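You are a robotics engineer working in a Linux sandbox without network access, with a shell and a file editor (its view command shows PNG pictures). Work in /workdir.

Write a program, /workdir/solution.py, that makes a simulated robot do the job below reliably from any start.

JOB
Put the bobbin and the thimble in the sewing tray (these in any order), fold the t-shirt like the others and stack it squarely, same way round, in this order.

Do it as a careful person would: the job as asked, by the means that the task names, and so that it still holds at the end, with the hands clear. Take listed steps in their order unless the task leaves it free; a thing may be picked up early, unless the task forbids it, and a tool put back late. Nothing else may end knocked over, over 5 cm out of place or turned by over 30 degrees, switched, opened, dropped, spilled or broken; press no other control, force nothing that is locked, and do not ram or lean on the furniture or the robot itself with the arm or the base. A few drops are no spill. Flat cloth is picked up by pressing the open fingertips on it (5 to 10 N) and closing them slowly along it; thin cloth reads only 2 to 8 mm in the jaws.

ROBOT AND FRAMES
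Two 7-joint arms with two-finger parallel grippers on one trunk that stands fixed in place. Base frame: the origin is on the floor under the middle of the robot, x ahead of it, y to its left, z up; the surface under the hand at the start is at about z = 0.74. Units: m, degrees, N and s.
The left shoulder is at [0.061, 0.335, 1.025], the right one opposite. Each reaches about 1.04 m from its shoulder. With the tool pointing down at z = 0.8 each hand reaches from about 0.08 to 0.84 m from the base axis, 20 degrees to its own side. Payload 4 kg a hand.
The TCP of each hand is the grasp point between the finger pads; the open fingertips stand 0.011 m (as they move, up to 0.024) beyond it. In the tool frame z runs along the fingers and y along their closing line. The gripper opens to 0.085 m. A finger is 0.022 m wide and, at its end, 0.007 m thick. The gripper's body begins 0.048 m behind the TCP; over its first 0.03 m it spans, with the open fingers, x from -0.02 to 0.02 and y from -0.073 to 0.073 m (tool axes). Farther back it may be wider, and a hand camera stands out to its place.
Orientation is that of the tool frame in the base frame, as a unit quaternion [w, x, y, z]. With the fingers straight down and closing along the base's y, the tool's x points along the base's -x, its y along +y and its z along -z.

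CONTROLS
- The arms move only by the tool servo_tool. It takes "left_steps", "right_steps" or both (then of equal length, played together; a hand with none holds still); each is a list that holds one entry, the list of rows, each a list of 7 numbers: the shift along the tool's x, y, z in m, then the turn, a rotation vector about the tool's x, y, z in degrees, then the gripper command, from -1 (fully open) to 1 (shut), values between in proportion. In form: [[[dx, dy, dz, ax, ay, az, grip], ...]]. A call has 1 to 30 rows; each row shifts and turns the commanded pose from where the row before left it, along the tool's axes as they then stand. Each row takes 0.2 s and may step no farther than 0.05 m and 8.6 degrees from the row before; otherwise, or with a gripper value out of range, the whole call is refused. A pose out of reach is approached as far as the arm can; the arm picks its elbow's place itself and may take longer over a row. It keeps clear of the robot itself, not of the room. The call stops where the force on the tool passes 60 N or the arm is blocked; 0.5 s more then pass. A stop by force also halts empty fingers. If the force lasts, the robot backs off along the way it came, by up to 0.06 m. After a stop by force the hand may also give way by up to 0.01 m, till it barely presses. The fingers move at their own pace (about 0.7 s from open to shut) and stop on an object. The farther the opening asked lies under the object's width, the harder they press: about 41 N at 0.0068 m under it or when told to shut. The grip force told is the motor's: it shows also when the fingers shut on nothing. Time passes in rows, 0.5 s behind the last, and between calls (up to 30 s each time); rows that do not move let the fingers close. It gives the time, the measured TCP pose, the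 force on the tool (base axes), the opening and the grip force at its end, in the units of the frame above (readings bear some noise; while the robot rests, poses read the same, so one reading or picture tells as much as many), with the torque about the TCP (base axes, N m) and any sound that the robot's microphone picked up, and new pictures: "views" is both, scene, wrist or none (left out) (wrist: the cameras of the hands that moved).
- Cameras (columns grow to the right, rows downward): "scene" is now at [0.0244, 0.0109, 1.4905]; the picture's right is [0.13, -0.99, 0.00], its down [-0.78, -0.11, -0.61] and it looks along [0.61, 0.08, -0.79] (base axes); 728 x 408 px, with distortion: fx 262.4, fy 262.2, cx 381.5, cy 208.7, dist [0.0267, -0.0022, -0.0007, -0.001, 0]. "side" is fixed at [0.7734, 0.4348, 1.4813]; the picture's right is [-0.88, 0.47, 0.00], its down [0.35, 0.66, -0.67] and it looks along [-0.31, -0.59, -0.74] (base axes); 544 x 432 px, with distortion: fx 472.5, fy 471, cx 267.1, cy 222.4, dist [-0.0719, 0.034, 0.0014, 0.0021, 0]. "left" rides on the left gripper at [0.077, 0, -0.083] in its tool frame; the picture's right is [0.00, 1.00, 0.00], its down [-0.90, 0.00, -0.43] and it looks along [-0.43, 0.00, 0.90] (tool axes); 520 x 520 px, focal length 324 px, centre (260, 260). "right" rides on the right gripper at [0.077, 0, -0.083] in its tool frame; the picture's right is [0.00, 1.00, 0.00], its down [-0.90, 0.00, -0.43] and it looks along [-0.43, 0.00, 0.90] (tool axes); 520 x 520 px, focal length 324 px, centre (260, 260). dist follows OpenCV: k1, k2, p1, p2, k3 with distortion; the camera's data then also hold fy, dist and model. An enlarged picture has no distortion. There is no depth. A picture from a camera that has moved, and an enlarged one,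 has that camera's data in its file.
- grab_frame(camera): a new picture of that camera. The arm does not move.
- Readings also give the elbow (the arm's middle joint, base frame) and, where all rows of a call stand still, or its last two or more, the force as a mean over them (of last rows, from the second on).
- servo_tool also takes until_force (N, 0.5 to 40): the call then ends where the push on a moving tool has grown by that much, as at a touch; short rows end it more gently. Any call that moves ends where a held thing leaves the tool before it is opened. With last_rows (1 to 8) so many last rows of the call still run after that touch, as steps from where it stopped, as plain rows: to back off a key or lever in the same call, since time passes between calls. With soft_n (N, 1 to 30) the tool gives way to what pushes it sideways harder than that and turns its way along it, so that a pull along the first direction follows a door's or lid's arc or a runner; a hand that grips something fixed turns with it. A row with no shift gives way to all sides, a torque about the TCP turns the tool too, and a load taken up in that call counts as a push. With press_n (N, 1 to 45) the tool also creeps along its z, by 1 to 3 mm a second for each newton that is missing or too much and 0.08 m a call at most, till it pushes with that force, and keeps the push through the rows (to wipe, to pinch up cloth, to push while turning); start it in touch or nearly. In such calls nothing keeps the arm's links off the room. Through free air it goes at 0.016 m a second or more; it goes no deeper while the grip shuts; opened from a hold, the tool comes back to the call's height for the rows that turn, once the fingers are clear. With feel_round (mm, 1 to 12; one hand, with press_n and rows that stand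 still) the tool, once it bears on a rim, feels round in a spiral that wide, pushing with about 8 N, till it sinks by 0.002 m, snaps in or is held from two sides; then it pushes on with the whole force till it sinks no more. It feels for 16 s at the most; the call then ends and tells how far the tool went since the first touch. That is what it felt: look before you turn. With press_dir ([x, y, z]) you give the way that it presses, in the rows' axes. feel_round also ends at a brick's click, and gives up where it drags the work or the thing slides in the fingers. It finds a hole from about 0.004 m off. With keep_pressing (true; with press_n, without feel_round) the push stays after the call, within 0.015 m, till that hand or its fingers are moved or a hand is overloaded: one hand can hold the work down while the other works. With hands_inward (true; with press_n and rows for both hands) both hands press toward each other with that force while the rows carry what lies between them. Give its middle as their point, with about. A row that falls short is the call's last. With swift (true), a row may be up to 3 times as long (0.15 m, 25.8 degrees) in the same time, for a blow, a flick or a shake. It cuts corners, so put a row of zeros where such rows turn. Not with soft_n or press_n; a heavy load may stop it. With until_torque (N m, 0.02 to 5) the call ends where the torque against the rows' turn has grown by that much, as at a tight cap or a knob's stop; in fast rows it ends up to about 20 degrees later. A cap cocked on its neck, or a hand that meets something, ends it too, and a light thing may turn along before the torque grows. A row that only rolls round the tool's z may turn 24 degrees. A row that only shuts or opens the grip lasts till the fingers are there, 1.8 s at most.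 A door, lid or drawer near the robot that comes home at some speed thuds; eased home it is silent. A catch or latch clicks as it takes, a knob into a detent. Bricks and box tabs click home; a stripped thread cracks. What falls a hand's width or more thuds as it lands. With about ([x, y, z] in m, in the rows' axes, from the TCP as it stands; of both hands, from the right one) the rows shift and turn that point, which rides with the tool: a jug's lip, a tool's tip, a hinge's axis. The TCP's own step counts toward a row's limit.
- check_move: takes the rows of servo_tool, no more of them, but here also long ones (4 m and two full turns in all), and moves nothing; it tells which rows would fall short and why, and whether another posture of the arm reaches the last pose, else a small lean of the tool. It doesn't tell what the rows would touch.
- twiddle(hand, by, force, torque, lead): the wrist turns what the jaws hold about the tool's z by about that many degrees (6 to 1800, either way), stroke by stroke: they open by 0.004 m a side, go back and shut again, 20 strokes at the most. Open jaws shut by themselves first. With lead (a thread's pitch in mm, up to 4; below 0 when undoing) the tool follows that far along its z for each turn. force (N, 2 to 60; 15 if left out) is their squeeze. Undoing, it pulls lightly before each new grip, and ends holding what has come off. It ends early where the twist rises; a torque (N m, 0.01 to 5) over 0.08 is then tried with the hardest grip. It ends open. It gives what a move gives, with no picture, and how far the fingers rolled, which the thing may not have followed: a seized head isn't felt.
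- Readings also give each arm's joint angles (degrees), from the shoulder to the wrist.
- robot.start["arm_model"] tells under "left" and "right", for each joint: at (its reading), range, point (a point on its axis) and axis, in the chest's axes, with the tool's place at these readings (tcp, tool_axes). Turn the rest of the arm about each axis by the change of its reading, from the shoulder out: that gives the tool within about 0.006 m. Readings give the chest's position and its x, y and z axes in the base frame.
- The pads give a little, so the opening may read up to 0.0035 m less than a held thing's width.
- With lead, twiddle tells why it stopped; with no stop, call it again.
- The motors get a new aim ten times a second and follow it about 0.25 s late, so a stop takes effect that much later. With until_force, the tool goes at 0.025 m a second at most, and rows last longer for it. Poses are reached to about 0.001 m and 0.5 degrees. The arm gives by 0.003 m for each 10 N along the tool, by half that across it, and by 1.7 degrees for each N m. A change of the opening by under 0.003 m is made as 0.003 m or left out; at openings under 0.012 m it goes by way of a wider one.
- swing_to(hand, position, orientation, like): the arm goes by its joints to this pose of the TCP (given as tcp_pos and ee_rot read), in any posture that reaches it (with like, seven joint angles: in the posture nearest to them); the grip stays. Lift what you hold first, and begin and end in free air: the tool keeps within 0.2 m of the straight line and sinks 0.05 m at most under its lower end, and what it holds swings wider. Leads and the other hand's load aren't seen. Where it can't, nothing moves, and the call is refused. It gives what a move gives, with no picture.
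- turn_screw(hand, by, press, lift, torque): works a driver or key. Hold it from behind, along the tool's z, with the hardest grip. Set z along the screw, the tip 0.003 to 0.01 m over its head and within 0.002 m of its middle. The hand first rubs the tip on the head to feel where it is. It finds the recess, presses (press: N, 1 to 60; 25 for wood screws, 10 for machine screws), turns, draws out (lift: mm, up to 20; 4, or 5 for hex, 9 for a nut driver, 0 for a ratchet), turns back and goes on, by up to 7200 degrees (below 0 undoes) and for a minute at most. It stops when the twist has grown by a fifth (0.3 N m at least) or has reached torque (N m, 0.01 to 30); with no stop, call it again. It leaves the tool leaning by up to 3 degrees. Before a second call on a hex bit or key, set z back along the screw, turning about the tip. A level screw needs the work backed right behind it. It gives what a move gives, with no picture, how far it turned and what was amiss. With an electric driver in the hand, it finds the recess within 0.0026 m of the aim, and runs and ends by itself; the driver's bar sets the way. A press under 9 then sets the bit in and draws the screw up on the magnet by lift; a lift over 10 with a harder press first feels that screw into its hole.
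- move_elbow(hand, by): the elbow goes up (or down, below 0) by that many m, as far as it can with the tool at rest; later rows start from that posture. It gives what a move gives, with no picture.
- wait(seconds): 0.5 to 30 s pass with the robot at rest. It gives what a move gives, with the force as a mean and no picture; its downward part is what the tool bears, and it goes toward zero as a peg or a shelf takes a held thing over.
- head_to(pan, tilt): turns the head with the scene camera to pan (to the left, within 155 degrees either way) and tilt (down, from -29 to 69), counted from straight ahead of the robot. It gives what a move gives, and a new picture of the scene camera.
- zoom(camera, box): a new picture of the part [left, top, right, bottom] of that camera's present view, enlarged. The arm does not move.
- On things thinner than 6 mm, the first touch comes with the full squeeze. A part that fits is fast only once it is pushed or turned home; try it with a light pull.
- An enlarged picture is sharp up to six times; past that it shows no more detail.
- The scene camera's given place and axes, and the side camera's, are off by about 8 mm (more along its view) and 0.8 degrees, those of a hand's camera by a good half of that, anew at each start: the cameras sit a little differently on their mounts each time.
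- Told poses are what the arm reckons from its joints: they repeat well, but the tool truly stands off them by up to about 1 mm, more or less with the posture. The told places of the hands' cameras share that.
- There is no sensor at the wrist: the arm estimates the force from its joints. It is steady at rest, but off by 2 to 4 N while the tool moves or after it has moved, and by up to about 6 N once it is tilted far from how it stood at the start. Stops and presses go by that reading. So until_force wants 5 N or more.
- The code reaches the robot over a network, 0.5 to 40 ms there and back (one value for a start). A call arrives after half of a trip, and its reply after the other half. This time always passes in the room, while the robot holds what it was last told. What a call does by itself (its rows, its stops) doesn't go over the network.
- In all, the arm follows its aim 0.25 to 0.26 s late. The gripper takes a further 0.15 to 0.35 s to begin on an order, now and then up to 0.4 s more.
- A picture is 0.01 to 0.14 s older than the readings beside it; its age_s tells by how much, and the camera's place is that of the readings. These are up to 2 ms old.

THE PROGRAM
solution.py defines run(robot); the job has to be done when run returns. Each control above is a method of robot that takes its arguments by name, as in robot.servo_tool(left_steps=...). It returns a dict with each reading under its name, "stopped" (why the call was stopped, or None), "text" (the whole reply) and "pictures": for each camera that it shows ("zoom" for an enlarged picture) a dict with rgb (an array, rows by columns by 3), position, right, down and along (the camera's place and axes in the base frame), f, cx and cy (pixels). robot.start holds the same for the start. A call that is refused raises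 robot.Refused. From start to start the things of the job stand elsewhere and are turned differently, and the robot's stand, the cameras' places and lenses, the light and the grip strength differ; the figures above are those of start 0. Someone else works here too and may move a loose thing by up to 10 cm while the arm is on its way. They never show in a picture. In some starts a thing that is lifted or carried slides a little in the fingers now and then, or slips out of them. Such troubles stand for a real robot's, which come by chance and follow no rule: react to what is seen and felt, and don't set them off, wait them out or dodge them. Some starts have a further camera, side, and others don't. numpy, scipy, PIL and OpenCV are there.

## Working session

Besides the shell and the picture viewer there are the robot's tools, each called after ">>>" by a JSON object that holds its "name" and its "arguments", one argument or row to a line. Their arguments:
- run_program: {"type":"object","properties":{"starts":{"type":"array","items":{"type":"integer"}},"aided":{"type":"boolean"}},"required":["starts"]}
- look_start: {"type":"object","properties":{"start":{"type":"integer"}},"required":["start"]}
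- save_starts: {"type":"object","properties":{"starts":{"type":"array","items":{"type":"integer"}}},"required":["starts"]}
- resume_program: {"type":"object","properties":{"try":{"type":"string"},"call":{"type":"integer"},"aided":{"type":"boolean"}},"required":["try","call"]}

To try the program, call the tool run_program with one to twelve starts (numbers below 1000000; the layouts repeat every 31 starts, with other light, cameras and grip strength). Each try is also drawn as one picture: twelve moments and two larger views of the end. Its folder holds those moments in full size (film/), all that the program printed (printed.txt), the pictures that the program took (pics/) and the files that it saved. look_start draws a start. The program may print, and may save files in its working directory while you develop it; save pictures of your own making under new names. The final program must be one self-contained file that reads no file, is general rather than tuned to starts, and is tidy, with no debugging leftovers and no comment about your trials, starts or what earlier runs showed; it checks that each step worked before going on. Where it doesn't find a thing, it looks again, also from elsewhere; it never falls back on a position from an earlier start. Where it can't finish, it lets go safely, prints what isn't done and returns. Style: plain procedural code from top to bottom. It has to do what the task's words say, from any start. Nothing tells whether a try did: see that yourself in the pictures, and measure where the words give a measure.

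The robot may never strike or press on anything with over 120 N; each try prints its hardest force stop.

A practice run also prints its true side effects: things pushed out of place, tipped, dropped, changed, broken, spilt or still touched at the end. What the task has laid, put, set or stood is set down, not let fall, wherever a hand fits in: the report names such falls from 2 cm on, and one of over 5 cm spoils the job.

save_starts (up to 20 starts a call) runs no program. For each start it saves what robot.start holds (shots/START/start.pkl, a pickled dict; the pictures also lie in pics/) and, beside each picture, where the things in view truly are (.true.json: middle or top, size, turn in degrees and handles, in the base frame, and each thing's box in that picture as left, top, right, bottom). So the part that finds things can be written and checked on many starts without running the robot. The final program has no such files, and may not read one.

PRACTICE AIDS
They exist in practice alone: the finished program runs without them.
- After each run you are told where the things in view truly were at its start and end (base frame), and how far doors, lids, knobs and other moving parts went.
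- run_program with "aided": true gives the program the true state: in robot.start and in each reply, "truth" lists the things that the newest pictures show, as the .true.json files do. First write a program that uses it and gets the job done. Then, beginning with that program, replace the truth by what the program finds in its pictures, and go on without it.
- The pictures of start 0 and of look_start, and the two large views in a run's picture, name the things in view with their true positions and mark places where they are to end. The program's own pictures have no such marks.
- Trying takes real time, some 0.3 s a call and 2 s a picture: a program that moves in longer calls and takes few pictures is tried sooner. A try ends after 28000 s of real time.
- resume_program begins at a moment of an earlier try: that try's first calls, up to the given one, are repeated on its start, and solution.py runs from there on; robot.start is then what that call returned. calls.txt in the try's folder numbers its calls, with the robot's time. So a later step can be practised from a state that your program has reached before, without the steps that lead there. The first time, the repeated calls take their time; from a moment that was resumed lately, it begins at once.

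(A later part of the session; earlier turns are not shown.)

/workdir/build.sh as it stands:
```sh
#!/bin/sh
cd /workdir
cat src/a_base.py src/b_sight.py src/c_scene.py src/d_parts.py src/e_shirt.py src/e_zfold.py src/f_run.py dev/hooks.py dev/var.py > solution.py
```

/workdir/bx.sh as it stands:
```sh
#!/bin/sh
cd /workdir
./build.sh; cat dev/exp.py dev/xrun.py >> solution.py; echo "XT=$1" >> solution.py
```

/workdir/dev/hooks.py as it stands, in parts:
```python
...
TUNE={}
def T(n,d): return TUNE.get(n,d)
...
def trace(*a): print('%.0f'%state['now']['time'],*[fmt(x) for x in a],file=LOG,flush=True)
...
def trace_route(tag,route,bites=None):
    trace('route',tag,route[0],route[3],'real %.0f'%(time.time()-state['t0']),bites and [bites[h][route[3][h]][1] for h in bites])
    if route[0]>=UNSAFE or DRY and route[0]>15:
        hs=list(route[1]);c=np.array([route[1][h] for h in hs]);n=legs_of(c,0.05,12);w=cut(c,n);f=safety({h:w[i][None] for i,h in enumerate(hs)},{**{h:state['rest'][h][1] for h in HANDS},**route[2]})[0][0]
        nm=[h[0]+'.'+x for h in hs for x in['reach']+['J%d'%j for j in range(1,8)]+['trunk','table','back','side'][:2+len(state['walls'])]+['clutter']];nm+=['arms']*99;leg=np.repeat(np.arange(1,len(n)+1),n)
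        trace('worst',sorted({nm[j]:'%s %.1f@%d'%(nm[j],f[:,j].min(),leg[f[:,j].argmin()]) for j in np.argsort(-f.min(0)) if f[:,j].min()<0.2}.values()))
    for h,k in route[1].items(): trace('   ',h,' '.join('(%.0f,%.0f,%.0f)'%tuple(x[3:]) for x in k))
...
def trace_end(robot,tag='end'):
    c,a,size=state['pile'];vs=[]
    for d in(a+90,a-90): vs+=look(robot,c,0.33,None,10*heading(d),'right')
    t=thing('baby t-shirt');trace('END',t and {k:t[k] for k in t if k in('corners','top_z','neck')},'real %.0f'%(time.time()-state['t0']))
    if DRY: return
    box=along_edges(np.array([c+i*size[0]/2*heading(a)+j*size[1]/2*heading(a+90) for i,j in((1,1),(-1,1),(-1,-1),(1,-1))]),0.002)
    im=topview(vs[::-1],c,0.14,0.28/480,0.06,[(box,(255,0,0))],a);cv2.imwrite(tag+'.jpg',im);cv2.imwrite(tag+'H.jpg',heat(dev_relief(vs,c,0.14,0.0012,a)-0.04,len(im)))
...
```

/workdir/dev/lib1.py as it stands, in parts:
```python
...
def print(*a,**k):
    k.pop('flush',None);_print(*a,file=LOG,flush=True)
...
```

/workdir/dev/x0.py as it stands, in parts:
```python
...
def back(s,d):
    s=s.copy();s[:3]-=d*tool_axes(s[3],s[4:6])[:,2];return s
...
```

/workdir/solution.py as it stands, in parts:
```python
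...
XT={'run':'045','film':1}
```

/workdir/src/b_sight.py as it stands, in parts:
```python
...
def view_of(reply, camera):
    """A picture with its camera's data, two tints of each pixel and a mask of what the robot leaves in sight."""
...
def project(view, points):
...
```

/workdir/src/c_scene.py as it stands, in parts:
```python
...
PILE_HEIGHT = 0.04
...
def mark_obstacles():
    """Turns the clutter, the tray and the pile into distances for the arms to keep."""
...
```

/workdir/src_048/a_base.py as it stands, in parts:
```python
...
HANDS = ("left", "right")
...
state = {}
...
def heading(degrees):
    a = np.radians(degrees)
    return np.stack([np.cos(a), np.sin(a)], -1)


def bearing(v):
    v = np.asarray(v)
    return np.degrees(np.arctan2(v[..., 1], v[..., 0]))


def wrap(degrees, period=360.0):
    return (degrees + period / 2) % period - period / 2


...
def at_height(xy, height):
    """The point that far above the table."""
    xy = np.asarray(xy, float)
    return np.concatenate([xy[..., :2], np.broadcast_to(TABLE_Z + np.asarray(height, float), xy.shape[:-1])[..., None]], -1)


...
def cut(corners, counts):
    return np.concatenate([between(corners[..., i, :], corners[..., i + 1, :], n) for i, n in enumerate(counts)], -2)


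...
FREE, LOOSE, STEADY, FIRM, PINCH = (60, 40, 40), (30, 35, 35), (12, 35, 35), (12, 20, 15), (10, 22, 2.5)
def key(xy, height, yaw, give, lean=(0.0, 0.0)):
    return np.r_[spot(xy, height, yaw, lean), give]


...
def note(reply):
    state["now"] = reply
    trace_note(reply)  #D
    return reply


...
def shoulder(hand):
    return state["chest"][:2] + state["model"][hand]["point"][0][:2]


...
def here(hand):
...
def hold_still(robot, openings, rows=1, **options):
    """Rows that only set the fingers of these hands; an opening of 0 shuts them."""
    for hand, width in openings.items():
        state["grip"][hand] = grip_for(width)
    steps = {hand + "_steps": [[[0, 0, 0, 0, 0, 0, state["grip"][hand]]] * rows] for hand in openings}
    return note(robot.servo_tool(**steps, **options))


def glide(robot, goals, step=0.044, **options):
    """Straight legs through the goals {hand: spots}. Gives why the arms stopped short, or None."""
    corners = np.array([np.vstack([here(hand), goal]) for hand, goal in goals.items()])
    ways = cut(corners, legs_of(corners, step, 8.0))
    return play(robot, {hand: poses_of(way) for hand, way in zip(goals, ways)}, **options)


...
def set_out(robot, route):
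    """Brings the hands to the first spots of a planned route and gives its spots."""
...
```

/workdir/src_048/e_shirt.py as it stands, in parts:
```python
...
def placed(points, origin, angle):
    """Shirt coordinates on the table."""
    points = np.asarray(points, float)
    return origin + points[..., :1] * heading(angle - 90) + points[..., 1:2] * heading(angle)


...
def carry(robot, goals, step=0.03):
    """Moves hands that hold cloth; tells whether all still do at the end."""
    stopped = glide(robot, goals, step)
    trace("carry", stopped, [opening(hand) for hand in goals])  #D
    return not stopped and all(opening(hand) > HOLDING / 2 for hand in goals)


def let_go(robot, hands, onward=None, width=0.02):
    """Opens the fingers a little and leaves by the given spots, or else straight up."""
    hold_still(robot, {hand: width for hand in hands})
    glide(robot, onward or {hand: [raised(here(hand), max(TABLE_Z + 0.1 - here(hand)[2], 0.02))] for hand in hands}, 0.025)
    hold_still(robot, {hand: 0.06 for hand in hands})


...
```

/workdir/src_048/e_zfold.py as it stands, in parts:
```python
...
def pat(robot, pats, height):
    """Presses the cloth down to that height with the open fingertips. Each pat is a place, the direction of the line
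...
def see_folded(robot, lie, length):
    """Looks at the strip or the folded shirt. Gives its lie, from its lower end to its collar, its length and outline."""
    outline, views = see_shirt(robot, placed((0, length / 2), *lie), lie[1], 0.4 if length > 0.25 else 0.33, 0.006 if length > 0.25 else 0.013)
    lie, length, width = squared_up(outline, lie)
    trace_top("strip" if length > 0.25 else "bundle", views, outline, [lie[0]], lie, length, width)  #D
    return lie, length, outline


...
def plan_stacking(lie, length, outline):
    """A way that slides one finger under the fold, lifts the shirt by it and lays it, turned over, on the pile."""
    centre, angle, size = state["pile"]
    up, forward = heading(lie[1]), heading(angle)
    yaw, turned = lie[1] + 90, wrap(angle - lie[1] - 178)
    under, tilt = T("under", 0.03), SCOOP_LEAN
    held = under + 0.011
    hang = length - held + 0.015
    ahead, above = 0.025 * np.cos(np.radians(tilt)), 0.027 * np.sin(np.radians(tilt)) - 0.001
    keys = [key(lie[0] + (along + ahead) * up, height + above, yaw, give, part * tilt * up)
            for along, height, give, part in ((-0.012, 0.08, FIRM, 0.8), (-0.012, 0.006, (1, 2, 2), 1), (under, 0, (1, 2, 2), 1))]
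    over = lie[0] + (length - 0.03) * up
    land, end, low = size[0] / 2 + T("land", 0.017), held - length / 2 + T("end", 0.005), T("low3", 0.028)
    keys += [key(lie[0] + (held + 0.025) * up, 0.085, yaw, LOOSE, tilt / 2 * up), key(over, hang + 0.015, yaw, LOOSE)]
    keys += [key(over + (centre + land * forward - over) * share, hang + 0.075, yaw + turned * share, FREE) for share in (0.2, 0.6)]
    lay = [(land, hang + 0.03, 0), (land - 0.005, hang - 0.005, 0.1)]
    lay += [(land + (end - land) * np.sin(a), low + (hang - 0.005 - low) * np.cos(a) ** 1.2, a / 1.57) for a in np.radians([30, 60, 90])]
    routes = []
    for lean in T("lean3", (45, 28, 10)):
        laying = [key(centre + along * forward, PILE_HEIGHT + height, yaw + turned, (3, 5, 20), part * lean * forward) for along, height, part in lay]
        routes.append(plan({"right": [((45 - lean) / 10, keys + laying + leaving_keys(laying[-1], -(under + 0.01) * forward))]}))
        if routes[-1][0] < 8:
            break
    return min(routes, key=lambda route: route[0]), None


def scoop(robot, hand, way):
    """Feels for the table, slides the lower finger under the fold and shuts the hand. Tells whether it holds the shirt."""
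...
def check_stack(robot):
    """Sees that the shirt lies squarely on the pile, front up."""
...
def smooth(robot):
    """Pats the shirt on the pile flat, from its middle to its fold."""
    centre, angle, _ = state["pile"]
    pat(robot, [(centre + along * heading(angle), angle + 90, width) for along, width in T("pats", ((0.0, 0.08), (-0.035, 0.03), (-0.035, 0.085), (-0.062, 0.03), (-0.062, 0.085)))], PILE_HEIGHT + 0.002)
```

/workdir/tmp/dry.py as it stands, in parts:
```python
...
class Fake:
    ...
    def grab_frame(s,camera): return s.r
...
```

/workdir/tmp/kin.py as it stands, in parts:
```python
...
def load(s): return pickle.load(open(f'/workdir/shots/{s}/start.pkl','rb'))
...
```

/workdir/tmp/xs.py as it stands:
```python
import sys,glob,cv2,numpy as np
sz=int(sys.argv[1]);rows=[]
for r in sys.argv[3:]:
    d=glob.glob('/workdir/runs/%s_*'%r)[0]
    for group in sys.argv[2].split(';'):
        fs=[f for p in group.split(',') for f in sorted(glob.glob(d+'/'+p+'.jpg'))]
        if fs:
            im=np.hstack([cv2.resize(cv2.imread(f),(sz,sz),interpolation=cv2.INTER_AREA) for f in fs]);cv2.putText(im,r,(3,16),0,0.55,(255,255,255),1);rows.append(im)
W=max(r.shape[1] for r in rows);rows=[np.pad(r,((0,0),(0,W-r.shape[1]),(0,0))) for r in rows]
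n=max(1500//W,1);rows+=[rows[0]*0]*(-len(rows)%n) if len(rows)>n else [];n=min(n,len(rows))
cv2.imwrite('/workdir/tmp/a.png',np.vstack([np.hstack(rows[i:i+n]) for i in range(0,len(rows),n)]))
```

```bash
cd /workdir && cat > dev/exp.py <<'EOF'
LOGDIR=[]
def resumed(robot):
    import re,glob,json
    f = robot.grab_frame(camera='scene')['pictures']['scene']['f']
    ds=[d for r in XT.get('run','045').split(',') for d in glob.glob('/workdir/runs/%s_start*' % r)]
    def ff(d):
        j=json.load(open(d+'/pics/000_scene.json'));return j.get('f') or j.get('fx') or j.get('camera',{}).get('f')
    d=min(ds,key=lambda d:abs(ff(d)-f)); LOGDIR[:] = [d]
    state.update(pickle.load(open(d + '/state.pkl', 'rb'))[0])
    state['grip'] = {h: -1.0 for h in HANDS}; note(robot.start); mark_obstacles()
    state['robot'] = robot; state['t0'] = time.time(); state['n'] = 0
    state['cams'] = {}
    state['hasside'] = os.path.exists(d + '/pics/000_side.png')
    TUNE.update(XT); trace('TUNE', d, ff(d)-f, TUNE)
    return open(d + '/log.txt').read()
def snap2(robot,c,half=0.13):
    state['k'] = state.get('k', 0) + 1
    for cam in (['side'] if state['hasside'] else []) + ['scene']:
        if cam not in state['cams']:
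            state['cams'][cam] = view_of(robot.grab_frame(camera=cam) | {q: state['now'][q] for q in ('left_joint angles', 'right_joint angles')}, cam)
        v = state['cams'][cam]; u = project(v, c); h = half * v['lens'][0, 0] / ((c - v['position'])@v['axes'][:,2])
        H, W = v['rgb'].shape[:2]; h = min(h, H / 2 - 1); u = np.clip(u, [h, h], [W - h, H - h])
        cv2.imwrite('m%s%02d.jpg' % (cam, state['k']), robot.zoom(camera=cam, box=[int(u[0] - h), int(u[1] - h), int(u[0] + h), int(u[1] + h)])['pictures']['zoom']['rgb'][..., ::-1])
EOF
cat > dev/xrun.py <<'EOF'


def run(robot):
    try:
        L=resumed(robot)
        import re
        m=re.findall(r'bundle \(\[(.*?)\] (\S+)\) (\S+)',L)[-1]
        lie,length=(np.array(m[0].split(),float),float(m[1])),float(m[2])
        lie,length,outline=see_folded(robot,lie,length)
        route,_=plan_stacking(lie,length,None);trace_route('stack',route)
        (hand, way), = set_out(robot, route).items()
        scoop(robot,hand,way)
        def sn():
            c=here(hand)[:3].copy();c[2]=max(c[2]-0.06,0.79);snap2(robot,c)
        if T('film',0):
            carry(robot,{hand:way[3:5]},0.03);sn();carry(robot,{hand:way[5:8]},0.03);sn()
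            for k in range(8,len(way)-2): carry(robot,{hand:way[k:k+1]},0.02);sn()
        else:
            carry(robot,{hand:way[3:8]},0.03);hold_still(robot,{hand:0},3);carry(robot,{hand:way[8:-2]},0.02)
        let_go(robot, [hand], {hand: way[-2:]}, 0.03)
        snap2(robot,at_height(state['pile'][0],0.05))
        if T('film',0): trace_end(robot,'pre')
        smooth(robot);trace_end(robot);check_stack(robot)
    except Exception: trace(traceback.format_exc()); print("EXC")
EOF
cat runs/045_start639/pics/000_scene.json | cut -c1-400; sh bx.sh "{'run':'045','film':1}"; grep -E "bundle|route stack|scooped" -A1 runs/045_start639/log.txt runs/045_start630/log.txt | cut -c1-260; sed -n '155,162p' runs/045_start639/calls.txt | cut -c1-120; ls runs/045_start630/pics/000*
```

```text
{"position": [0.0165, 0.0032, 1.481], "right": [0.0444, -0.999, 0.0], "down": [-0.8603, -0.0382, -0.5083], "along": [0.5078, 0.0226, -0.8612], "f": 280.3, "cx": 381.5, "cy": 208.7, "fy": 280.0, "dist": [0.0267, -0.0022, -0.0007, -0.001, 0], "model": "radial", "age_s": 0.024}
runs/045_start639/log.txt:398 bundle ([ 0.458 -0.145] 82.51) 0.1615 0.1512 top 0.783
runs/045_start639/log.txt-398    relief [20. 28. 40. 42.]
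--
runs/045_start639/log.txt:443 bundle ([ 0.502 -0.152] 114) 0.1624 0.1509 top 0.781
runs/045_start639/log.txt-443    relief [18. 26. 36. 52.]
runs/045_start639/log.txt:443 route stack 7.196 {'right': 0} real 882 None
runs/045_start639/log.txt-443     right (-156,-18,41) (-156,-22,50) (-156,-22,50) (-155,-4,25) (-157,5,-2) (-144,5,-1) (-118,4,1) (-92,1,0) (-92,4,-0) (-92,14,-1) (-92,18,-1) (-92,11,-1) (-92,10,-0) (-93,26,0)
runs/045_start639/log.txt:457 scooped 0.0065 [   0.484   -0.112    0.763 -155.974  -22.376   50.237]
runs/045_start639/log.txt-463 carry None (0.006)
--
runs/045_start630/log.txt:374 bundle ([ 0.55  -0.383] 37.61) 0.1671 0.178 top 0.78
runs/045_start630/log.txt-374    relief [14. 24. 32. 36.]
--
runs/045_start630/log.txt:406 bundle ([ 0.573 -0.417] 59.21) 0.1679 0.1773 top 0.779
runs/045_start630/log.txt-406    relief [12. 24. 32. 36.]
runs/045_start630/log.txt:406 route stack 5.608 {'right': 0} real 872 None
runs/045_start630/log.txt-406     right (-211,23,38) (-211,28,47) (-211,28,47) (-211,14,23) (-211,0,0) (-180,-0,1) (-118,-4,1) (-56,7,4) (-56,4,3) (-56,12,8) (-56,20,11) (-56,20,8) (-56,16,5) (-63,23,5)
runs/045_start630/log.txt:417 scooped 0.0068 [   0.596   -0.379    0.763 -210.786   28.152   47.249]
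runs/045_start630/log.txt-423 carry None (0.0052)
155 427.2 s swing_to
156 432.4 s swing_to
157 433.1 s servo_tool
158 442.6 s swing_to
159 443.3 s servo_tool
160 447.4 s swing_to
161 448.7 s servo_tool
162 450.4 s servo_tool
runs/045_start630/pics/000_left.json
runs/045_start630/pics/000_left.png
runs/045_start630/pics/000_right.json
runs/045_start630/pics/000_right.png
runs/045_start630/pics/000_scene.json
runs/045_start630/pics/000_scene.png
runs/045_start630/pics/000_side.json
runs/045_start630/pics/000_side.png
```

>>> {"name": "resume_program", "arguments": {
  "try": "045_start639",
  "call": 159
}}

```text
start 639: the program ran to its end; ended at 523 s after 64 calls; force stops 0; side effects: none; picture: runs/049_start639/film.png
truly, at the start (base frame, m): bobbin middle [0.47, -0.067, 0.759], turned 98.0 degrees; tee tray top [0.482, 0.09, 0.744], turned 0.0 degrees; thimble middle [0.314, 0.005, 0.751], turned -105.0 degrees; baby t-shirt middle [0.557, -0.185, 0.763], its own corners (two of the hem, then the upper outer ends) [[0.61, -0.237, 0.775], [0.458, -0.23, 0.742], [0.548, -0.088, 0.741], [0.63, -0.22, 0.767]], the middle of its top edge [0.621, -0.234, 0.742], 25% lying open; sewing tray middle [0.482, 0.09, 0.754], turned 0.0 degrees; reel divider middle [0.443, 0.24, 0.771], turned 0.0 degrees; end cheek middle [0.405, 0.225, 0.771], turned 0.0 degrees; reel divider middle [0.481, 0.24, 0.771], turned 0.0 degrees; end cheek middle [0.519, 0.225, 0.771], turned 0.0 degrees; reel divider middle [0.367, 0.24, 0.771], turned 0.0 degrees; reel divider middle [0.557, 0.24, 0.771], turned 0.0 degrees; upright holder middle [0.462, 0.24, 0.747], turned 0.0 degrees; folded baby t-shirt middle [0.453, -0.436, 0.77], turned -92.0 degrees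; folded baby t-shirt middle [0.461, -0.436, 0.75], turned -95.0 degrees; rod knob middle [0.367, 0.425, 0.759], turned -180.0 degrees
truly, at the end (base frame, m): bobbin middle [0.458, 0.095, 0.763], turned 147.0 degrees; tee tray top [0.482, 0.09, 0.744], turned 0.0 degrees; thimble middle [0.508, 0.09, 0.755], turned -60.0 degrees; baby t-shirt middle [0.447, -0.433, 0.794], its own corners (two of the hem, then the upper outer ends) [[0.507, -0.431, 0.786], [0.51, -0.492, 0.798], [0.454, -0.412, 0.805], [0.485, -0.417, 0.791]], the middle of its top edge [0.544, -0.451, 0.779], 28% lying open; folded baby t-shirt middle [0.453, -0.436, 0.77], turned -92.0 degrees; folded baby t-shirt middle [0.461, -0.436, 0.75], turned -95.0 degrees; reel rod middle [0.4, 0.428, 0.764], turned -180.0 degrees; guide bar middle [0.336, 0.425, 0.764], turned -180.0 degrees; rod knob middle [0.367, 0.425, 0.759], turned -180.0 degrees; rod holder middle [0.367, 0.425, 0.752], turned -90.0 degrees; dispenser board middle [0.531, 0.425, 0.75], turned -90.0 degrees; reel divider middle [0.367, 0.24, 0.771], turned 0.0 degrees; reel divider middle [0.443, 0.24, 0.771], turned 0.0 degrees; end cheek middle [0.405, 0.225, 0.771], turned 0.0 degrees; reel divider middle [0.481, 0.24, 0.771], turned 0.0 degrees; upright holder middle [0.462, 0.24, 0.747], turned 0.0 degrees
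```

```bash
cd /workdir && cat runs/049_start639/log.txt | cut -c1-250; python3 tmp/xs.py 210 'mscene*;mside*;bundle_*,pre,end' 049
```

```text
439 TUNE /workdir/runs/045_start639 0 {'run': '045', 'film': 1}
446 bundle ([ 0.494 -0.154] 109.8) 0.1595 0.1515 top None
446    relief [16. 28. 38. 40.]
446 route stack 7.129 {'right': 0} real 6 None
446     right (-160,-15,42) (-160,-19,52) (-160,-19,52) (-159,-4,27) (-161,4,-2) (-147,4,-1) (-119,2,1) (-92,0,0) (-92,4,-0) (-92,14,-1) (-92,17,-1) (-92,11,-1) (-92,10,-1) (-93,26,0)
458 scooped 0.0048 [   0.479   -0.113    0.762 -160.226  -18.595   51.759]
460 carry None (0.0048)
464 carry None (0.0048)
465 carry None (0.0048)
466 carry None (0.0048)
468 carry None (0.0048)
469 carry None (0.0048)
486 END None real 95
486 pat 0 {'right': 0}
517 END None real 173
524 pile [ 0.452 -0.436] 350 [0.153 0.179 0.153 0.179] [ 4.476  6.403  8.99  14.078] [0.008 0.002]
524 check ([-0.     0.004] -6 [0.179 0.153] [0.163 0.158])
```

View /workdir/tmp/a.png

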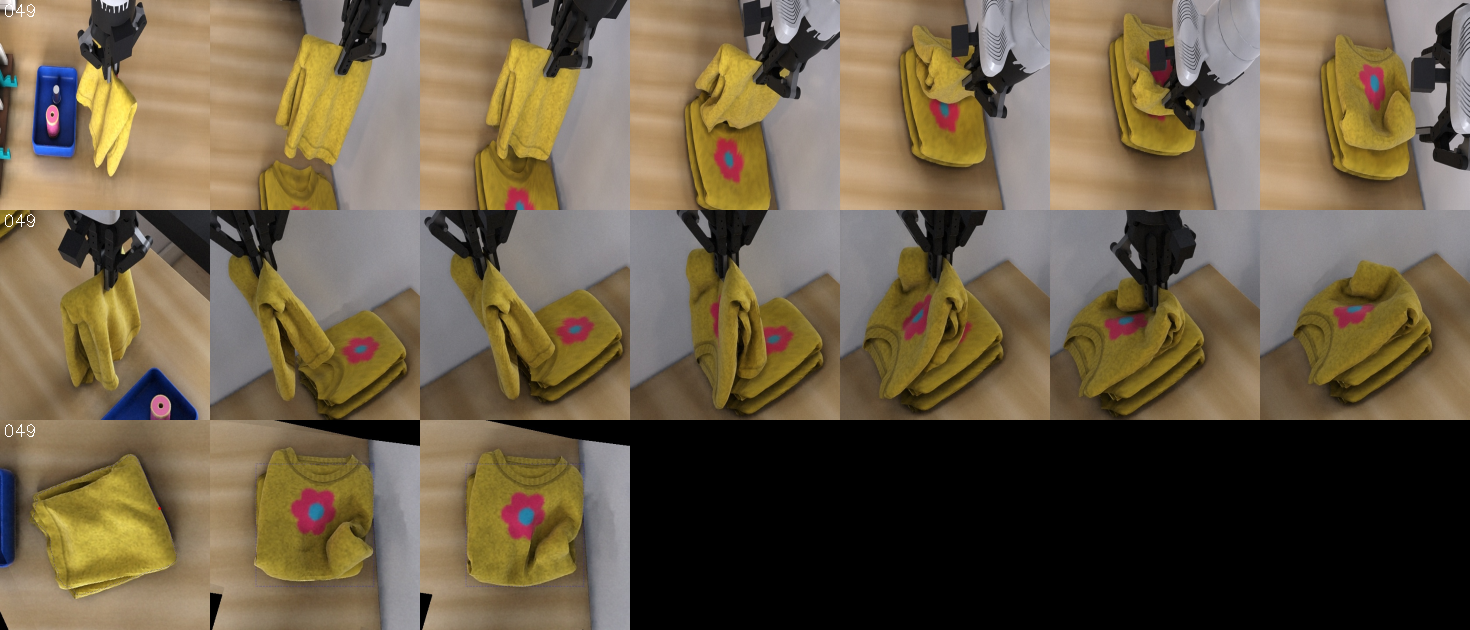

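```bash
cd /workdir && python3 - <<'EOF'
p='src/e_zfold.py';s=open(p).read()
old=s[s.index("    keys += [key(over + (centre + land"):s.index("    lay = [(land, hang + 0.03, 0)")]
new='''    # Tipped toward the shirt's front for a moment, the hand lets the fold's corners swing round to the back.
    outward = bearing(centre + 0.25 * heading(state["table"][0] + 45) - shoulder("right"))
    tipping, part = shoulder("right") + T("tipr", 0.62) * heading(outward), turned + wrap(outward - angle)
    keys += [key((over + tipping) / 2, hang + 0.075, yaw + part / 2, FREE),
             key(tipping, hang + 0.075, yaw + part, (30, 6, 10), T("tip", 55) * heading(outward))]
'''
s=s.replace(old,new);open(p,'w').write(s)
s=open('dev/xrun.py').read()
s=s.replace("carry(robot,{hand:way[5:8]},0.03);sn()","carry(robot,{hand:way[5:7]},0.03);sn();carry(robot,{hand:way[7:8]},0.03);sn()")
open('dev/xrun.py','w').write(s)
EOF
sh bx.sh "{'run':'045','film':1}"
```

```text
(no output)
```

>>> {"name": "resume_program", "arguments": {
  "try": "045_start639",
  "call": 159
}}

```text
start 639: the program ran to its end; ended at 524 s after 67 calls; force stops 0; side effects: none; picture: runs/050_start639/film.png
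truly, at the start (base frame, m): bobbin middle [0.47, -0.067, 0.759], turned 98.0 degrees; tee tray top [0.482, 0.09, 0.744], turned 0.0 degrees; thimble middle [0.314, 0.005, 0.751], turned -105.0 degrees; baby t-shirt middle [0.557, -0.185, 0.763], its own corners (two of the hem, then the upper outer ends) [[0.61, -0.237, 0.775], [0.458, -0.23, 0.742], [0.548, -0.088, 0.741], [0.63, -0.22, 0.767]], the middle of its top edge [0.621, -0.234, 0.742], 25% lying open; sewing tray middle [0.482, 0.09, 0.754], turned 0.0 degrees; reel divider middle [0.443, 0.24, 0.771], turned 0.0 degrees; end cheek middle [0.405, 0.225, 0.771], turned 0.0 degrees; reel divider middle [0.481, 0.24, 0.771], turned 0.0 degrees; end cheek middle [0.519, 0.225, 0.771], turned 0.0 degrees; reel divider middle [0.367, 0.24, 0.771], turned 0.0 degrees; reel divider middle [0.557, 0.24, 0.771], turned 0.0 degrees; upright holder middle [0.462, 0.24, 0.747], turned 0.0 degrees; folded baby t-shirt middle [0.453, -0.436, 0.77], turned -92.0 degrees; folded baby t-shirt middle [0.461, -0.436, 0.75], turned -95.0 degrees; rod knob middle [0.367, 0.425, 0.759], turned -180.0 degrees
truly, at the end (base frame, m): bobbin middle [0.458, 0.095, 0.763], turned 147.0 degrees; tee tray top [0.482, 0.09, 0.744], turned 0.0 degrees; thimble middle [0.508, 0.09, 0.755], turned -60.0 degrees; baby t-shirt middle [0.446, -0.434, 0.793], its own corners (two of the hem, then the upper outer ends) [[0.502, -0.425, 0.79], [0.508, -0.493, 0.785], [0.453, -0.415, 0.806], [0.484, -0.414, 0.793]], the middle of its top edge [0.542, -0.451, 0.781], 29% lying open; folded baby t-shirt middle [0.453, -0.436, 0.77], turned -92.0 degrees; folded baby t-shirt middle [0.461, -0.436, 0.75], turned -95.0 degrees; reel rod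 middle [0.4, 0.428, 0.764], turned -180.0 degrees; guide bar middle [0.336, 0.425, 0.764], turned -180.0 degrees; rod knob middle [0.367, 0.425, 0.759], turned -180.0 degrees; rod holder middle [0.367, 0.425, 0.752], turned -90.0 degrees; dispenser board middle [0.531, 0.425, 0.75], turned -90.0 degrees; reel divider middle [0.367, 0.24, 0.771], turned 0.0 degrees; reel divider middle [0.443, 0.24, 0.771], turned 0.0 degrees; end cheek middle [0.405, 0.225, 0.771], turned 0.0 degrees; reel divider middle [0.481, 0.24, 0.771], turned 0.0 degrees; upright holder middle [0.462, 0.24, 0.747], turned 0.0 degrees
```

```bash
cd /workdir && cat runs/050_start639/log.txt | cut -c1-250 | grep -v carry; python3 tmp/xs.py 190 'mscene*;mside*;bundle_*,pre,end' 050
```

```text
439 TUNE /workdir/runs/045_start639 0 {'run': '045', 'film': 1}
446 bundle ([ 0.494 -0.154] 110.2) 0.1594 0.1515 top None
446    relief [18. 28. 40. 42.]
446 route stack 7.458 {'right': 0} real 7 None
446     right (-160,-15,41) (-160,-19,52) (-160,-19,52) (-160,-11,26) (-160,-1,1) (-120,-5,2) (-79,36,3) (-92,-2,0) (-92,3,-0) (-92,9,-1) (-92,16,-1) (-92,10,-1) (-92,10,-1) (-92,25,-3)
458 scooped 0.0053 [   0.479   -0.112    0.762 -159.788  -19.005   51.614]
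488 END None real 103
488 pat 0 {'right': 0}
518 END None real 171
524 pile [ 0.45  -0.436] 352 [0.155 0.18  0.155 0.18 ] [ 4.243  5.62   4.999 14.424] [0.007 0.003]
524 check ([0.    0.003] -4 [0.18  0.155] [0.163 0.158])
```

View /workdir/tmp/a.png

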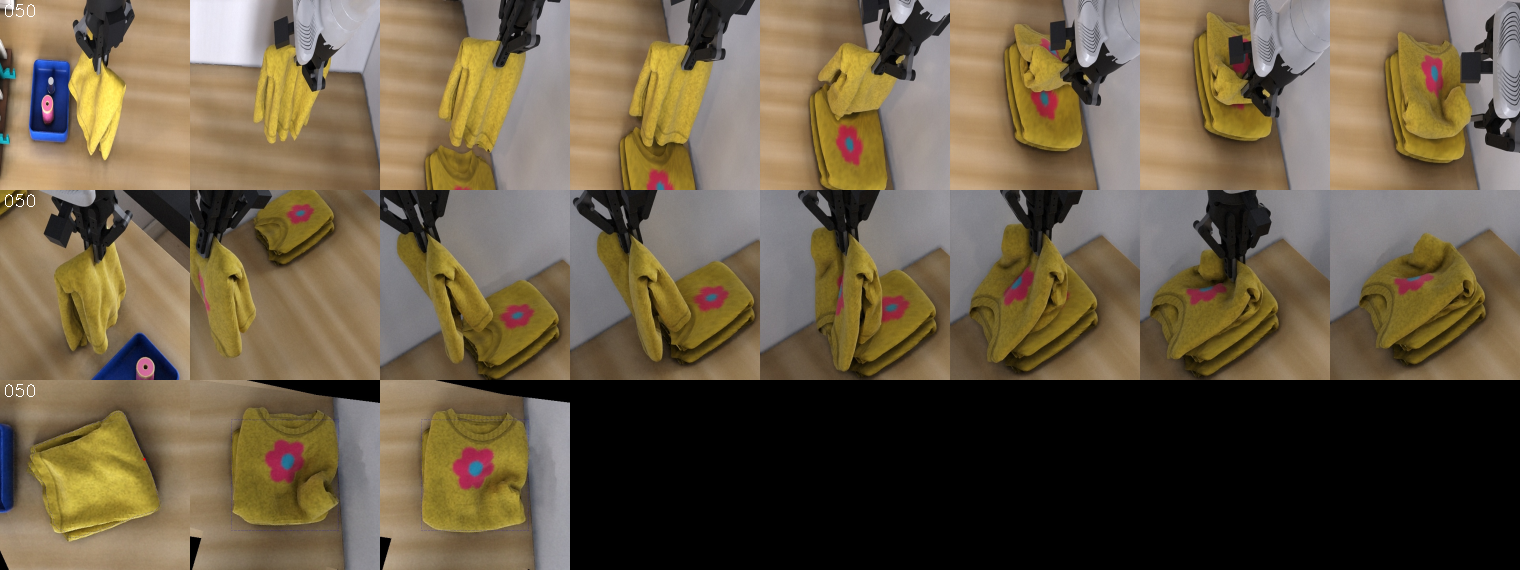

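```bash
cd /workdir && cp src_048/e_zfold.py src/e_zfold.py && cp dev/xrun.py dev/xrun_old.py && python3 - <<'EOF'
s=open('dev/xrun.py').read()
old=s[s.index("        if T('film',0):\n            carry"):s.index("        snap2(robot,at_height")]
new='''        f=T('film',0);last=T('last',12)
        carry(robot,{hand:way[3:8]},0.03);hold_still(robot,{hand:0},3)
        if f:
            carry(robot,{hand:way[8:10]},0.02);sn()
            for k in range(10,last): carry(robot,{hand:way[k:k+1]},0.02);sn()
            hold_still(robot,{hand:T('open',0.03)});sn()
            for k in range(last,len(way)): glide(robot,{hand:way[k:k+1]},0.02);sn() if k<len(way)-1 else 0
        else:
            carry(robot,{hand:way[8:last]},0.02)
            let_go(robot, [hand], {hand: way[last:]}, T('open',0.03))
'''
s=s.replace(old,new).replace("if T('film',0): trace_end(robot,'pre')","trace_end(robot,'pre')\n        if not T('pats_too',0): return")
open('dev/xrun.py','w').write(s)
EOF
sh bx.sh "{'run':'045','film':1,'last':11}"
```

```text
(no output)
```

>>> {"name": "resume_program", "arguments": {
  "try": "045_start639",
  "call": 159
}}

```text
start 639: the program ran to its end; ended at 485 s after 36 calls; force stops 0; side effects: none; picture: runs/051_start639/film.png
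truly, at the start (base frame, m): bobbin middle [0.47, -0.067, 0.759], turned 98.0 degrees; tee tray top [0.482, 0.09, 0.744], turned 0.0 degrees; thimble middle [0.314, 0.005, 0.751], turned -105.0 degrees; baby t-shirt middle [0.557, -0.185, 0.763], its own corners (two of the hem, then the upper outer ends) [[0.61, -0.237, 0.775], [0.458, -0.23, 0.742], [0.548, -0.088, 0.741], [0.63, -0.22, 0.767]], the middle of its top edge [0.621, -0.234, 0.742], 25% lying open; sewing tray middle [0.482, 0.09, 0.754], turned 0.0 degrees; reel divider middle [0.443, 0.24, 0.771], turned 0.0 degrees; end cheek middle [0.405, 0.225, 0.771], turned 0.0 degrees; reel divider middle [0.481, 0.24, 0.771], turned 0.0 degrees; end cheek middle [0.519, 0.225, 0.771], turned 0.0 degrees; reel divider middle [0.367, 0.24, 0.771], turned 0.0 degrees; reel divider middle [0.557, 0.24, 0.771], turned 0.0 degrees; upright holder middle [0.462, 0.24, 0.747], turned 0.0 degrees; folded baby t-shirt middle [0.453, -0.436, 0.77], turned -92.0 degrees; folded baby t-shirt middle [0.461, -0.436, 0.75], turned -95.0 degrees; rod knob middle [0.367, 0.425, 0.759], turned -180.0 degrees
truly, at the end (base frame, m): bobbin middle [0.458, 0.095, 0.763], turned 147.0 degrees; tee tray top [0.482, 0.09, 0.744], turned 0.0 degrees; thimble middle [0.508, 0.09, 0.755], turned -60.0 degrees; baby t-shirt middle [0.449, -0.431, 0.798], its own corners (two of the hem, then the upper outer ends) [[0.503, -0.431, 0.787], [0.505, -0.481, 0.786], [0.458, -0.413, 0.814], [0.482, -0.417, 0.793]], the middle of its top edge [0.545, -0.457, 0.779], 27% lying open; folded baby t-shirt middle [0.453, -0.436, 0.77], turned -92.0 degrees; folded baby t-shirt middle [0.461, -0.436, 0.75], turned -95.0 degrees; reel rod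 middle [0.4, 0.428, 0.764], turned -180.0 degrees; guide bar middle [0.336, 0.425, 0.764], turned -180.0 degrees; rod knob middle [0.367, 0.425, 0.759], turned -180.0 degrees; rod holder middle [0.367, 0.425, 0.752], turned -90.0 degrees; dispenser board middle [0.531, 0.425, 0.75], turned -90.0 degrees; reel divider middle [0.367, 0.24, 0.771], turned 0.0 degrees; reel divider middle [0.443, 0.24, 0.771], turned 0.0 degrees; end cheek middle [0.405, 0.225, 0.771], turned 0.0 degrees; reel divider middle [0.481, 0.24, 0.771], turned 0.0 degrees; upright holder middle [0.462, 0.24, 0.747], turned 0.0 degrees
```

```bash
cd /workdir && sh bx.sh "{'run':'045','film':1,'under':0.016}"
```

```text
(no output)
```

>>> {"name": "resume_program", "arguments": {
  "try": "045_start639",
  "call": 159
}}

```text
start 639: the program ran to its end; ended at 486 s after 36 calls; force stops 0; side effects: none; picture: runs/052_start639/film.png
truly, at the start (base frame, m): bobbin middle [0.47, -0.067, 0.759], turned 98.0 degrees; tee tray top [0.482, 0.09, 0.744], turned 0.0 degrees; thimble middle [0.314, 0.005, 0.751], turned -105.0 degrees; baby t-shirt middle [0.557, -0.185, 0.763], its own corners (two of the hem, then the upper outer ends) [[0.61, -0.237, 0.775], [0.458, -0.23, 0.742], [0.548, -0.088, 0.741], [0.63, -0.22, 0.767]], the middle of its top edge [0.621, -0.234, 0.742], 25% lying open; sewing tray middle [0.482, 0.09, 0.754], turned 0.0 degrees; reel divider middle [0.443, 0.24, 0.771], turned 0.0 degrees; end cheek middle [0.405, 0.225, 0.771], turned 0.0 degrees; reel divider middle [0.481, 0.24, 0.771], turned 0.0 degrees; end cheek middle [0.519, 0.225, 0.771], turned 0.0 degrees; reel divider middle [0.367, 0.24, 0.771], turned 0.0 degrees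; reel divider middle [0.557, 0.24, 0.771], turned 0.0 degrees; upright holder middle [0.462, 0.24, 0.747], turned 0.0 degrees; folded baby t-shirt middle [0.453, -0.436, 0.77], turned -92.0 degrees; folded baby t-shirt middle [0.461, -0.436, 0.75], turned -95.0 degrees; rod knob middle [0.367, 0.425, 0.759], turned -180.0 degrees
truly, at the end (base frame, m): bobbin middle [0.458, 0.095, 0.763], turned 147.0 degrees; tee tray top [0.482, 0.09, 0.744], turned 0.0 degrees; thimble middle [0.508, 0.09, 0.755], turned -60.0 degrees; baby t-shirt middle [0.437, -0.432, 0.799], its own corners (two of the hem, then the upper outer ends) [[0.488, -0.42, 0.787], [0.507, -0.484, 0.785], [0.449, -0.413, 0.817], [0.469, -0.411, 0.797]], the middle of its top edge [0.53, -0.455, 0.783], 28% lying open; folded baby t-shirt middle [0.453, -0.436, 0.77], turned -92.0 degrees; folded baby t-shirt middle [0.461, -0.436, 0.75], turned -95.0 degrees; reel rod middle [0.4, 0.428, 0.764], turned -180.0 degrees; guide bar middle [0.336, 0.425, 0.764], turned -180.0 degrees; rod knob middle [0.367, 0.425, 0.759], turned -180.0 degrees; rod holder middle [0.367, 0.425, 0.752], turned -90.0 degrees; dispenser board middle [0.531, 0.425, 0.75], turned -90.0 degrees; reel divider middle [0.367, 0.24, 0.771], turned 0.0 degrees; reel divider middle [0.443, 0.24, 0.771], turned 0.0 degrees; end cheek middle [0.405, 0.225, 0.771], turned 0.0 degrees; reel divider middle [0.481, 0.24, 0.771], turned 0.0 degrees; upright holder middle [0.462, 0.24, 0.747], turned 0.0 degrees
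```

```bash
cd /workdir && grep -h scooped runs/05[12]_*/log.txt; python3 tmp/xs.py 210 'mside*,pre' 051 052
```

```text
458 scooped 0.0053 [   0.479   -0.113    0.762 -160.057  -18.756   51.702]
458 scooped 0.0043 [   0.484   -0.127    0.762 -160.199  -18.631   51.748]
```

View /workdir/tmp/a.png

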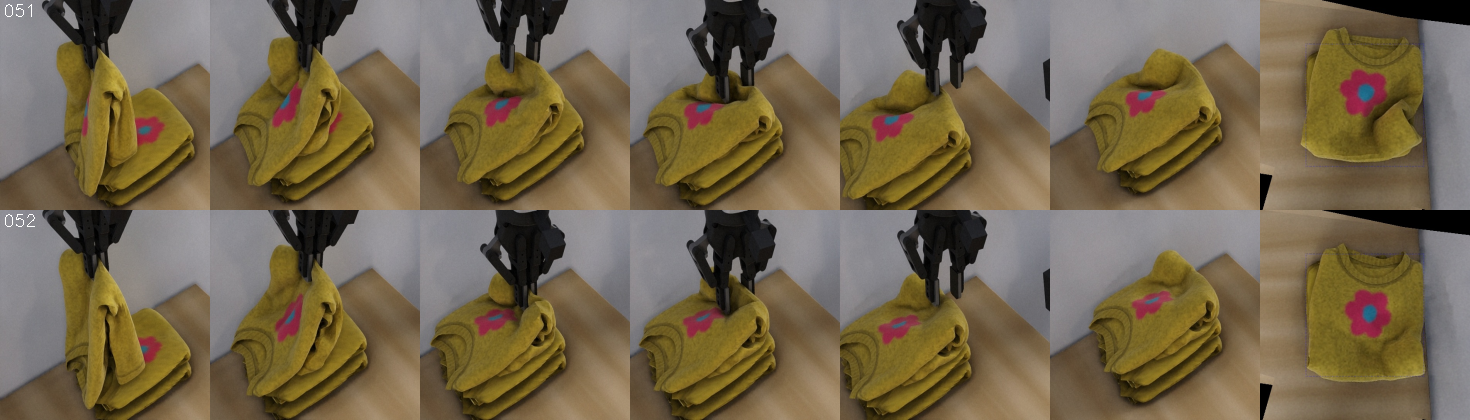

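```bash
cd /workdir && python3 - <<'EOF'
p='src/e_zfold.py';s=open(p).read()
old=s[s.index("    pat(robot, [(centre + along * heading(angle)"):]
new='''    pats = T("pats", ((0.0, 0.0, 0.08), (0.0, -0.035, 0.03), (0.022, -0.035, 0.075), (-0.022, -0.035, 0.075), (0.022, -0.062, 0.075), (-0.022, -0.062, 0.075)))
    pat(robot, [(placed((across, along), centre, angle), angle + 90, width) for across, along, width in pats], PILE_HEIGHT + 0.002)
'''
s=s.replace(old,new);open(p,'w').write(s)
EOF
sh bx.sh "{'run':'045','film':1,'under':0.016,'pats_too':1,'low3':0.02,'land':0.022,'end':0.012}"
```

```text
(no output)
```

>>> {"name": "resume_program", "arguments": {
  "try": "045_start639",
  "call": 159
}}

```text
start 639: the program ran to its end; ended at 530 s after 65 calls; force stops 0; side effects: none; picture: runs/053_start639/film.png
truly, at the start (base frame, m): bobbin middle [0.47, -0.067, 0.759], turned 98.0 degrees; tee tray top [0.482, 0.09, 0.744], turned 0.0 degrees; thimble middle [0.314, 0.005, 0.751], turned -105.0 degrees; baby t-shirt middle [0.557, -0.185, 0.763], its own corners (two of the hem, then the upper outer ends) [[0.61, -0.237, 0.775], [0.458, -0.23, 0.742], [0.548, -0.088, 0.741], [0.63, -0.22, 0.767]], the middle of its top edge [0.621, -0.234, 0.742], 25% lying open; sewing tray middle [0.482, 0.09, 0.754], turned 0.0 degrees; reel divider middle [0.443, 0.24, 0.771], turned 0.0 degrees; end cheek middle [0.405, 0.225, 0.771], turned 0.0 degrees; reel divider middle [0.481, 0.24, 0.771], turned 0.0 degrees; end cheek middle [0.519, 0.225, 0.771], turned 0.0 degrees; reel divider middle [0.367, 0.24, 0.771], turned 0.0 degrees; reel divider middle [0.557, 0.24, 0.771], turned 0.0 degrees; upright holder middle [0.462, 0.24,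 0.747], turned 0.0 degrees; folded baby t-shirt middle [0.453, -0.436, 0.77], turned -92.0 degrees; folded baby t-shirt middle [0.461, -0.436, 0.75], turned -95.0 degrees; rod knob middle [0.367, 0.425, 0.759], turned -180.0 degrees
truly, at the end (base frame, m): bobbin middle [0.458, 0.095, 0.763], turned 147.0 degrees; tee tray top [0.482, 0.09, 0.744], turned 0.0 degrees; thimble middle [0.508, 0.09, 0.755], turned -60.0 degrees; baby t-shirt middle [0.439, -0.436, 0.793], its own corners (two of the hem, then the upper outer ends) [[0.491, -0.421, 0.786], [0.516, -0.484, 0.785], [0.448, -0.415, 0.808], [0.471, -0.413, 0.789]], the middle of its top edge [0.535, -0.451, 0.782], 30% lying open; folded baby t-shirt middle [0.453, -0.436, 0.77], turned -92.0 degrees; folded baby t-shirt middle [0.461, -0.436, 0.75], turned -95.0 degrees; reel rod middle [0.4, 0.428, 0.764], turned -180.0 degrees; guide bar middle [0.336, 0.425, 0.764], turned -180.0 degrees; rod knob middle [0.367, 0.425, 0.759], turned -180.0 degrees; rod holder middle [0.367, 0.425, 0.752], turned -90.0 degrees; dispenser board middle [0.531, 0.425, 0.75], turned -90.0 degrees; reel divider middle [0.367, 0.24, 0.771], turned 0.0 degrees; reel divider middle [0.443, 0.24, 0.771], turned 0.0 degrees; end cheek middle [0.405, 0.225, 0.771], turned 0.0 degrees; reel divider middle [0.481, 0.24, 0.771], turned 0.0 degrees; upright holder middle [0.462, 0.24, 0.747], turned 0.0 degrees
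```

```bash
cd /workdir && sh bx.sh "{'run':'045','film':1,'under':0.008,'pats_too':1,'low3':0.028,'land':0.022,'end':0.012}"
```

```text
(no output)
```

>>> {"name": "resume_program", "arguments": {
  "try": "045_start639",
  "call": 159
}}

```text
start 639: the program ran to its end; ended at 529 s after 65 calls; force stops 0; side effects: none; picture: runs/054_start639/film.png
truly, at the start (base frame, m): bobbin middle [0.47, -0.067, 0.759], turned 98.0 degrees; tee tray top [0.482, 0.09, 0.744], turned 0.0 degrees; thimble middle [0.314, 0.005, 0.751], turned -105.0 degrees; baby t-shirt middle [0.557, -0.185, 0.763], its own corners (two of the hem, then the upper outer ends) [[0.61, -0.237, 0.775], [0.458, -0.23, 0.742], [0.548, -0.088, 0.741], [0.63, -0.22, 0.767]], the middle of its top edge [0.621, -0.234, 0.742], 25% lying open; sewing tray middle [0.482, 0.09, 0.754], turned 0.0 degrees; reel divider middle [0.443, 0.24, 0.771], turned 0.0 degrees; end cheek middle [0.405, 0.225, 0.771], turned 0.0 degrees; reel divider middle [0.481, 0.24, 0.771], turned 0.0 degrees; end cheek middle [0.519, 0.225, 0.771], turned 0.0 degrees; reel divider middle [0.367, 0.24, 0.771], turned 0.0 degrees; reel divider middle [0.557, 0.24, 0.771], turned 0.0 degrees; upright holder middle [0.462, 0.24, 0.747], turned 0.0 degrees; folded baby t-shirt middle [0.453, -0.436, 0.77], turned -92.0 degrees; folded baby t-shirt middle [0.461, -0.436, 0.75], turned -95.0 degrees; rod knob middle [0.367, 0.425, 0.759], turned -180.0 degrees
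truly, at the end (base frame, m): bobbin middle [0.458, 0.095, 0.763], turned 147.0 degrees; tee tray top [0.482, 0.09, 0.744], turned 0.0 degrees; thimble middle [0.508, 0.09, 0.755], turned -60.0 degrees; baby t-shirt middle [0.455, -0.435, 0.793], its own corners (two of the hem, then the upper outer ends) [[0.482, -0.391, 0.782], [0.505, -0.496, 0.785], [0.45, -0.403, 0.796], [0.561, -0.384, 0.753]], the middle of its top edge [0.523, -0.435, 0.781], 30% lying open; folded baby t-shirt middle [0.453, -0.436, 0.77], turned -92.0 degrees; folded baby t-shirt middle [0.461, -0.436, 0.75], turned -95.0 degrees; reel rod middle [0.4, 0.428, 0.764], turned -180.0 degrees; guide bar middle [0.336, 0.425, 0.764], turned -180.0 degrees; rod knob middle [0.367, 0.425, 0.759], turned -180.0 degrees; rod holder middle [0.367, 0.425, 0.752], turned -90.0 degrees; dispenser board middle [0.531, 0.425, 0.75], turned -90.0 degrees; reel divider middle [0.367, 0.24, 0.771], turned 0.0 degrees; reel divider middle [0.443, 0.24, 0.771], turned 0.0 degrees; end cheek middle [0.405, 0.225, 0.771], turned 0.0 degrees; reel divider middle [0.481, 0.24, 0.771], turned 0.0 degrees; upright holder middle [0.462, 0.24, 0.747], turned 0.0 degrees
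EXC
```

```bash
cd /workdir && grep -hE "scooped|check" runs/05[34]_*/log.txt; python3 tmp/xs.py 185 'mside0[2346],pre,preH,end,endH' 053 054
```

```text
458 scooped 0.0043 [   0.484   -0.126    0.762 -160.089  -18.73    51.712]
530 check ([ 0.004 -0.003] -2 [0.183 0.157] [0.163 0.158])
458 scooped 0.0043 [   0.486   -0.133    0.762 -160.063  -18.753   51.703]
529 check None
    smooth(robot);trace_end(robot);check_stack(robot)
  File "solution.py", line 1652, in check_stack
```

View /workdir/tmp/a.png

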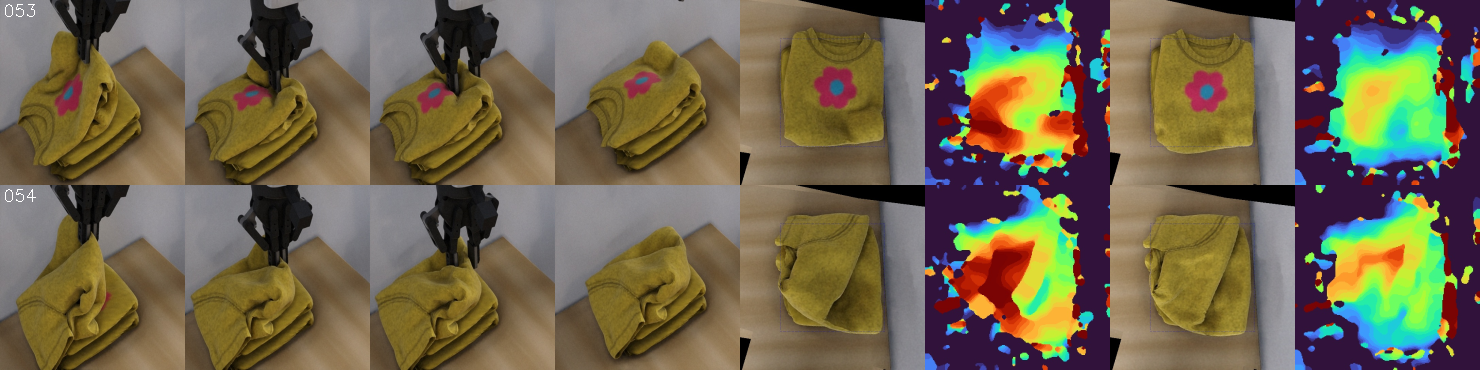

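```bash
cd /workdir && python3 - <<'EOF'
s=open('dev/xrun.py').read()
s=s.replace("        carry(robot,{hand:way[3:8]},0.03);hold_still(robot,{hand:0},3)\n","""        if f==2:
            sn()
            for w in cut(way[2:8],[2,3,1,1,1]): carry(robot,{hand:[w]},0.03);sn()
            return
        carry(robot,{hand:way[3:8]},0.03);hold_still(robot,{hand:0},3)
""")
open('dev/xrun.py','w').write(s)
EOF
sh bx.sh "{'run':'045','film':2,'under':0.008,'pats_too':1,'low3':0.028,'land':0.022,'end':0.012}"
```

```text
(no output)
```

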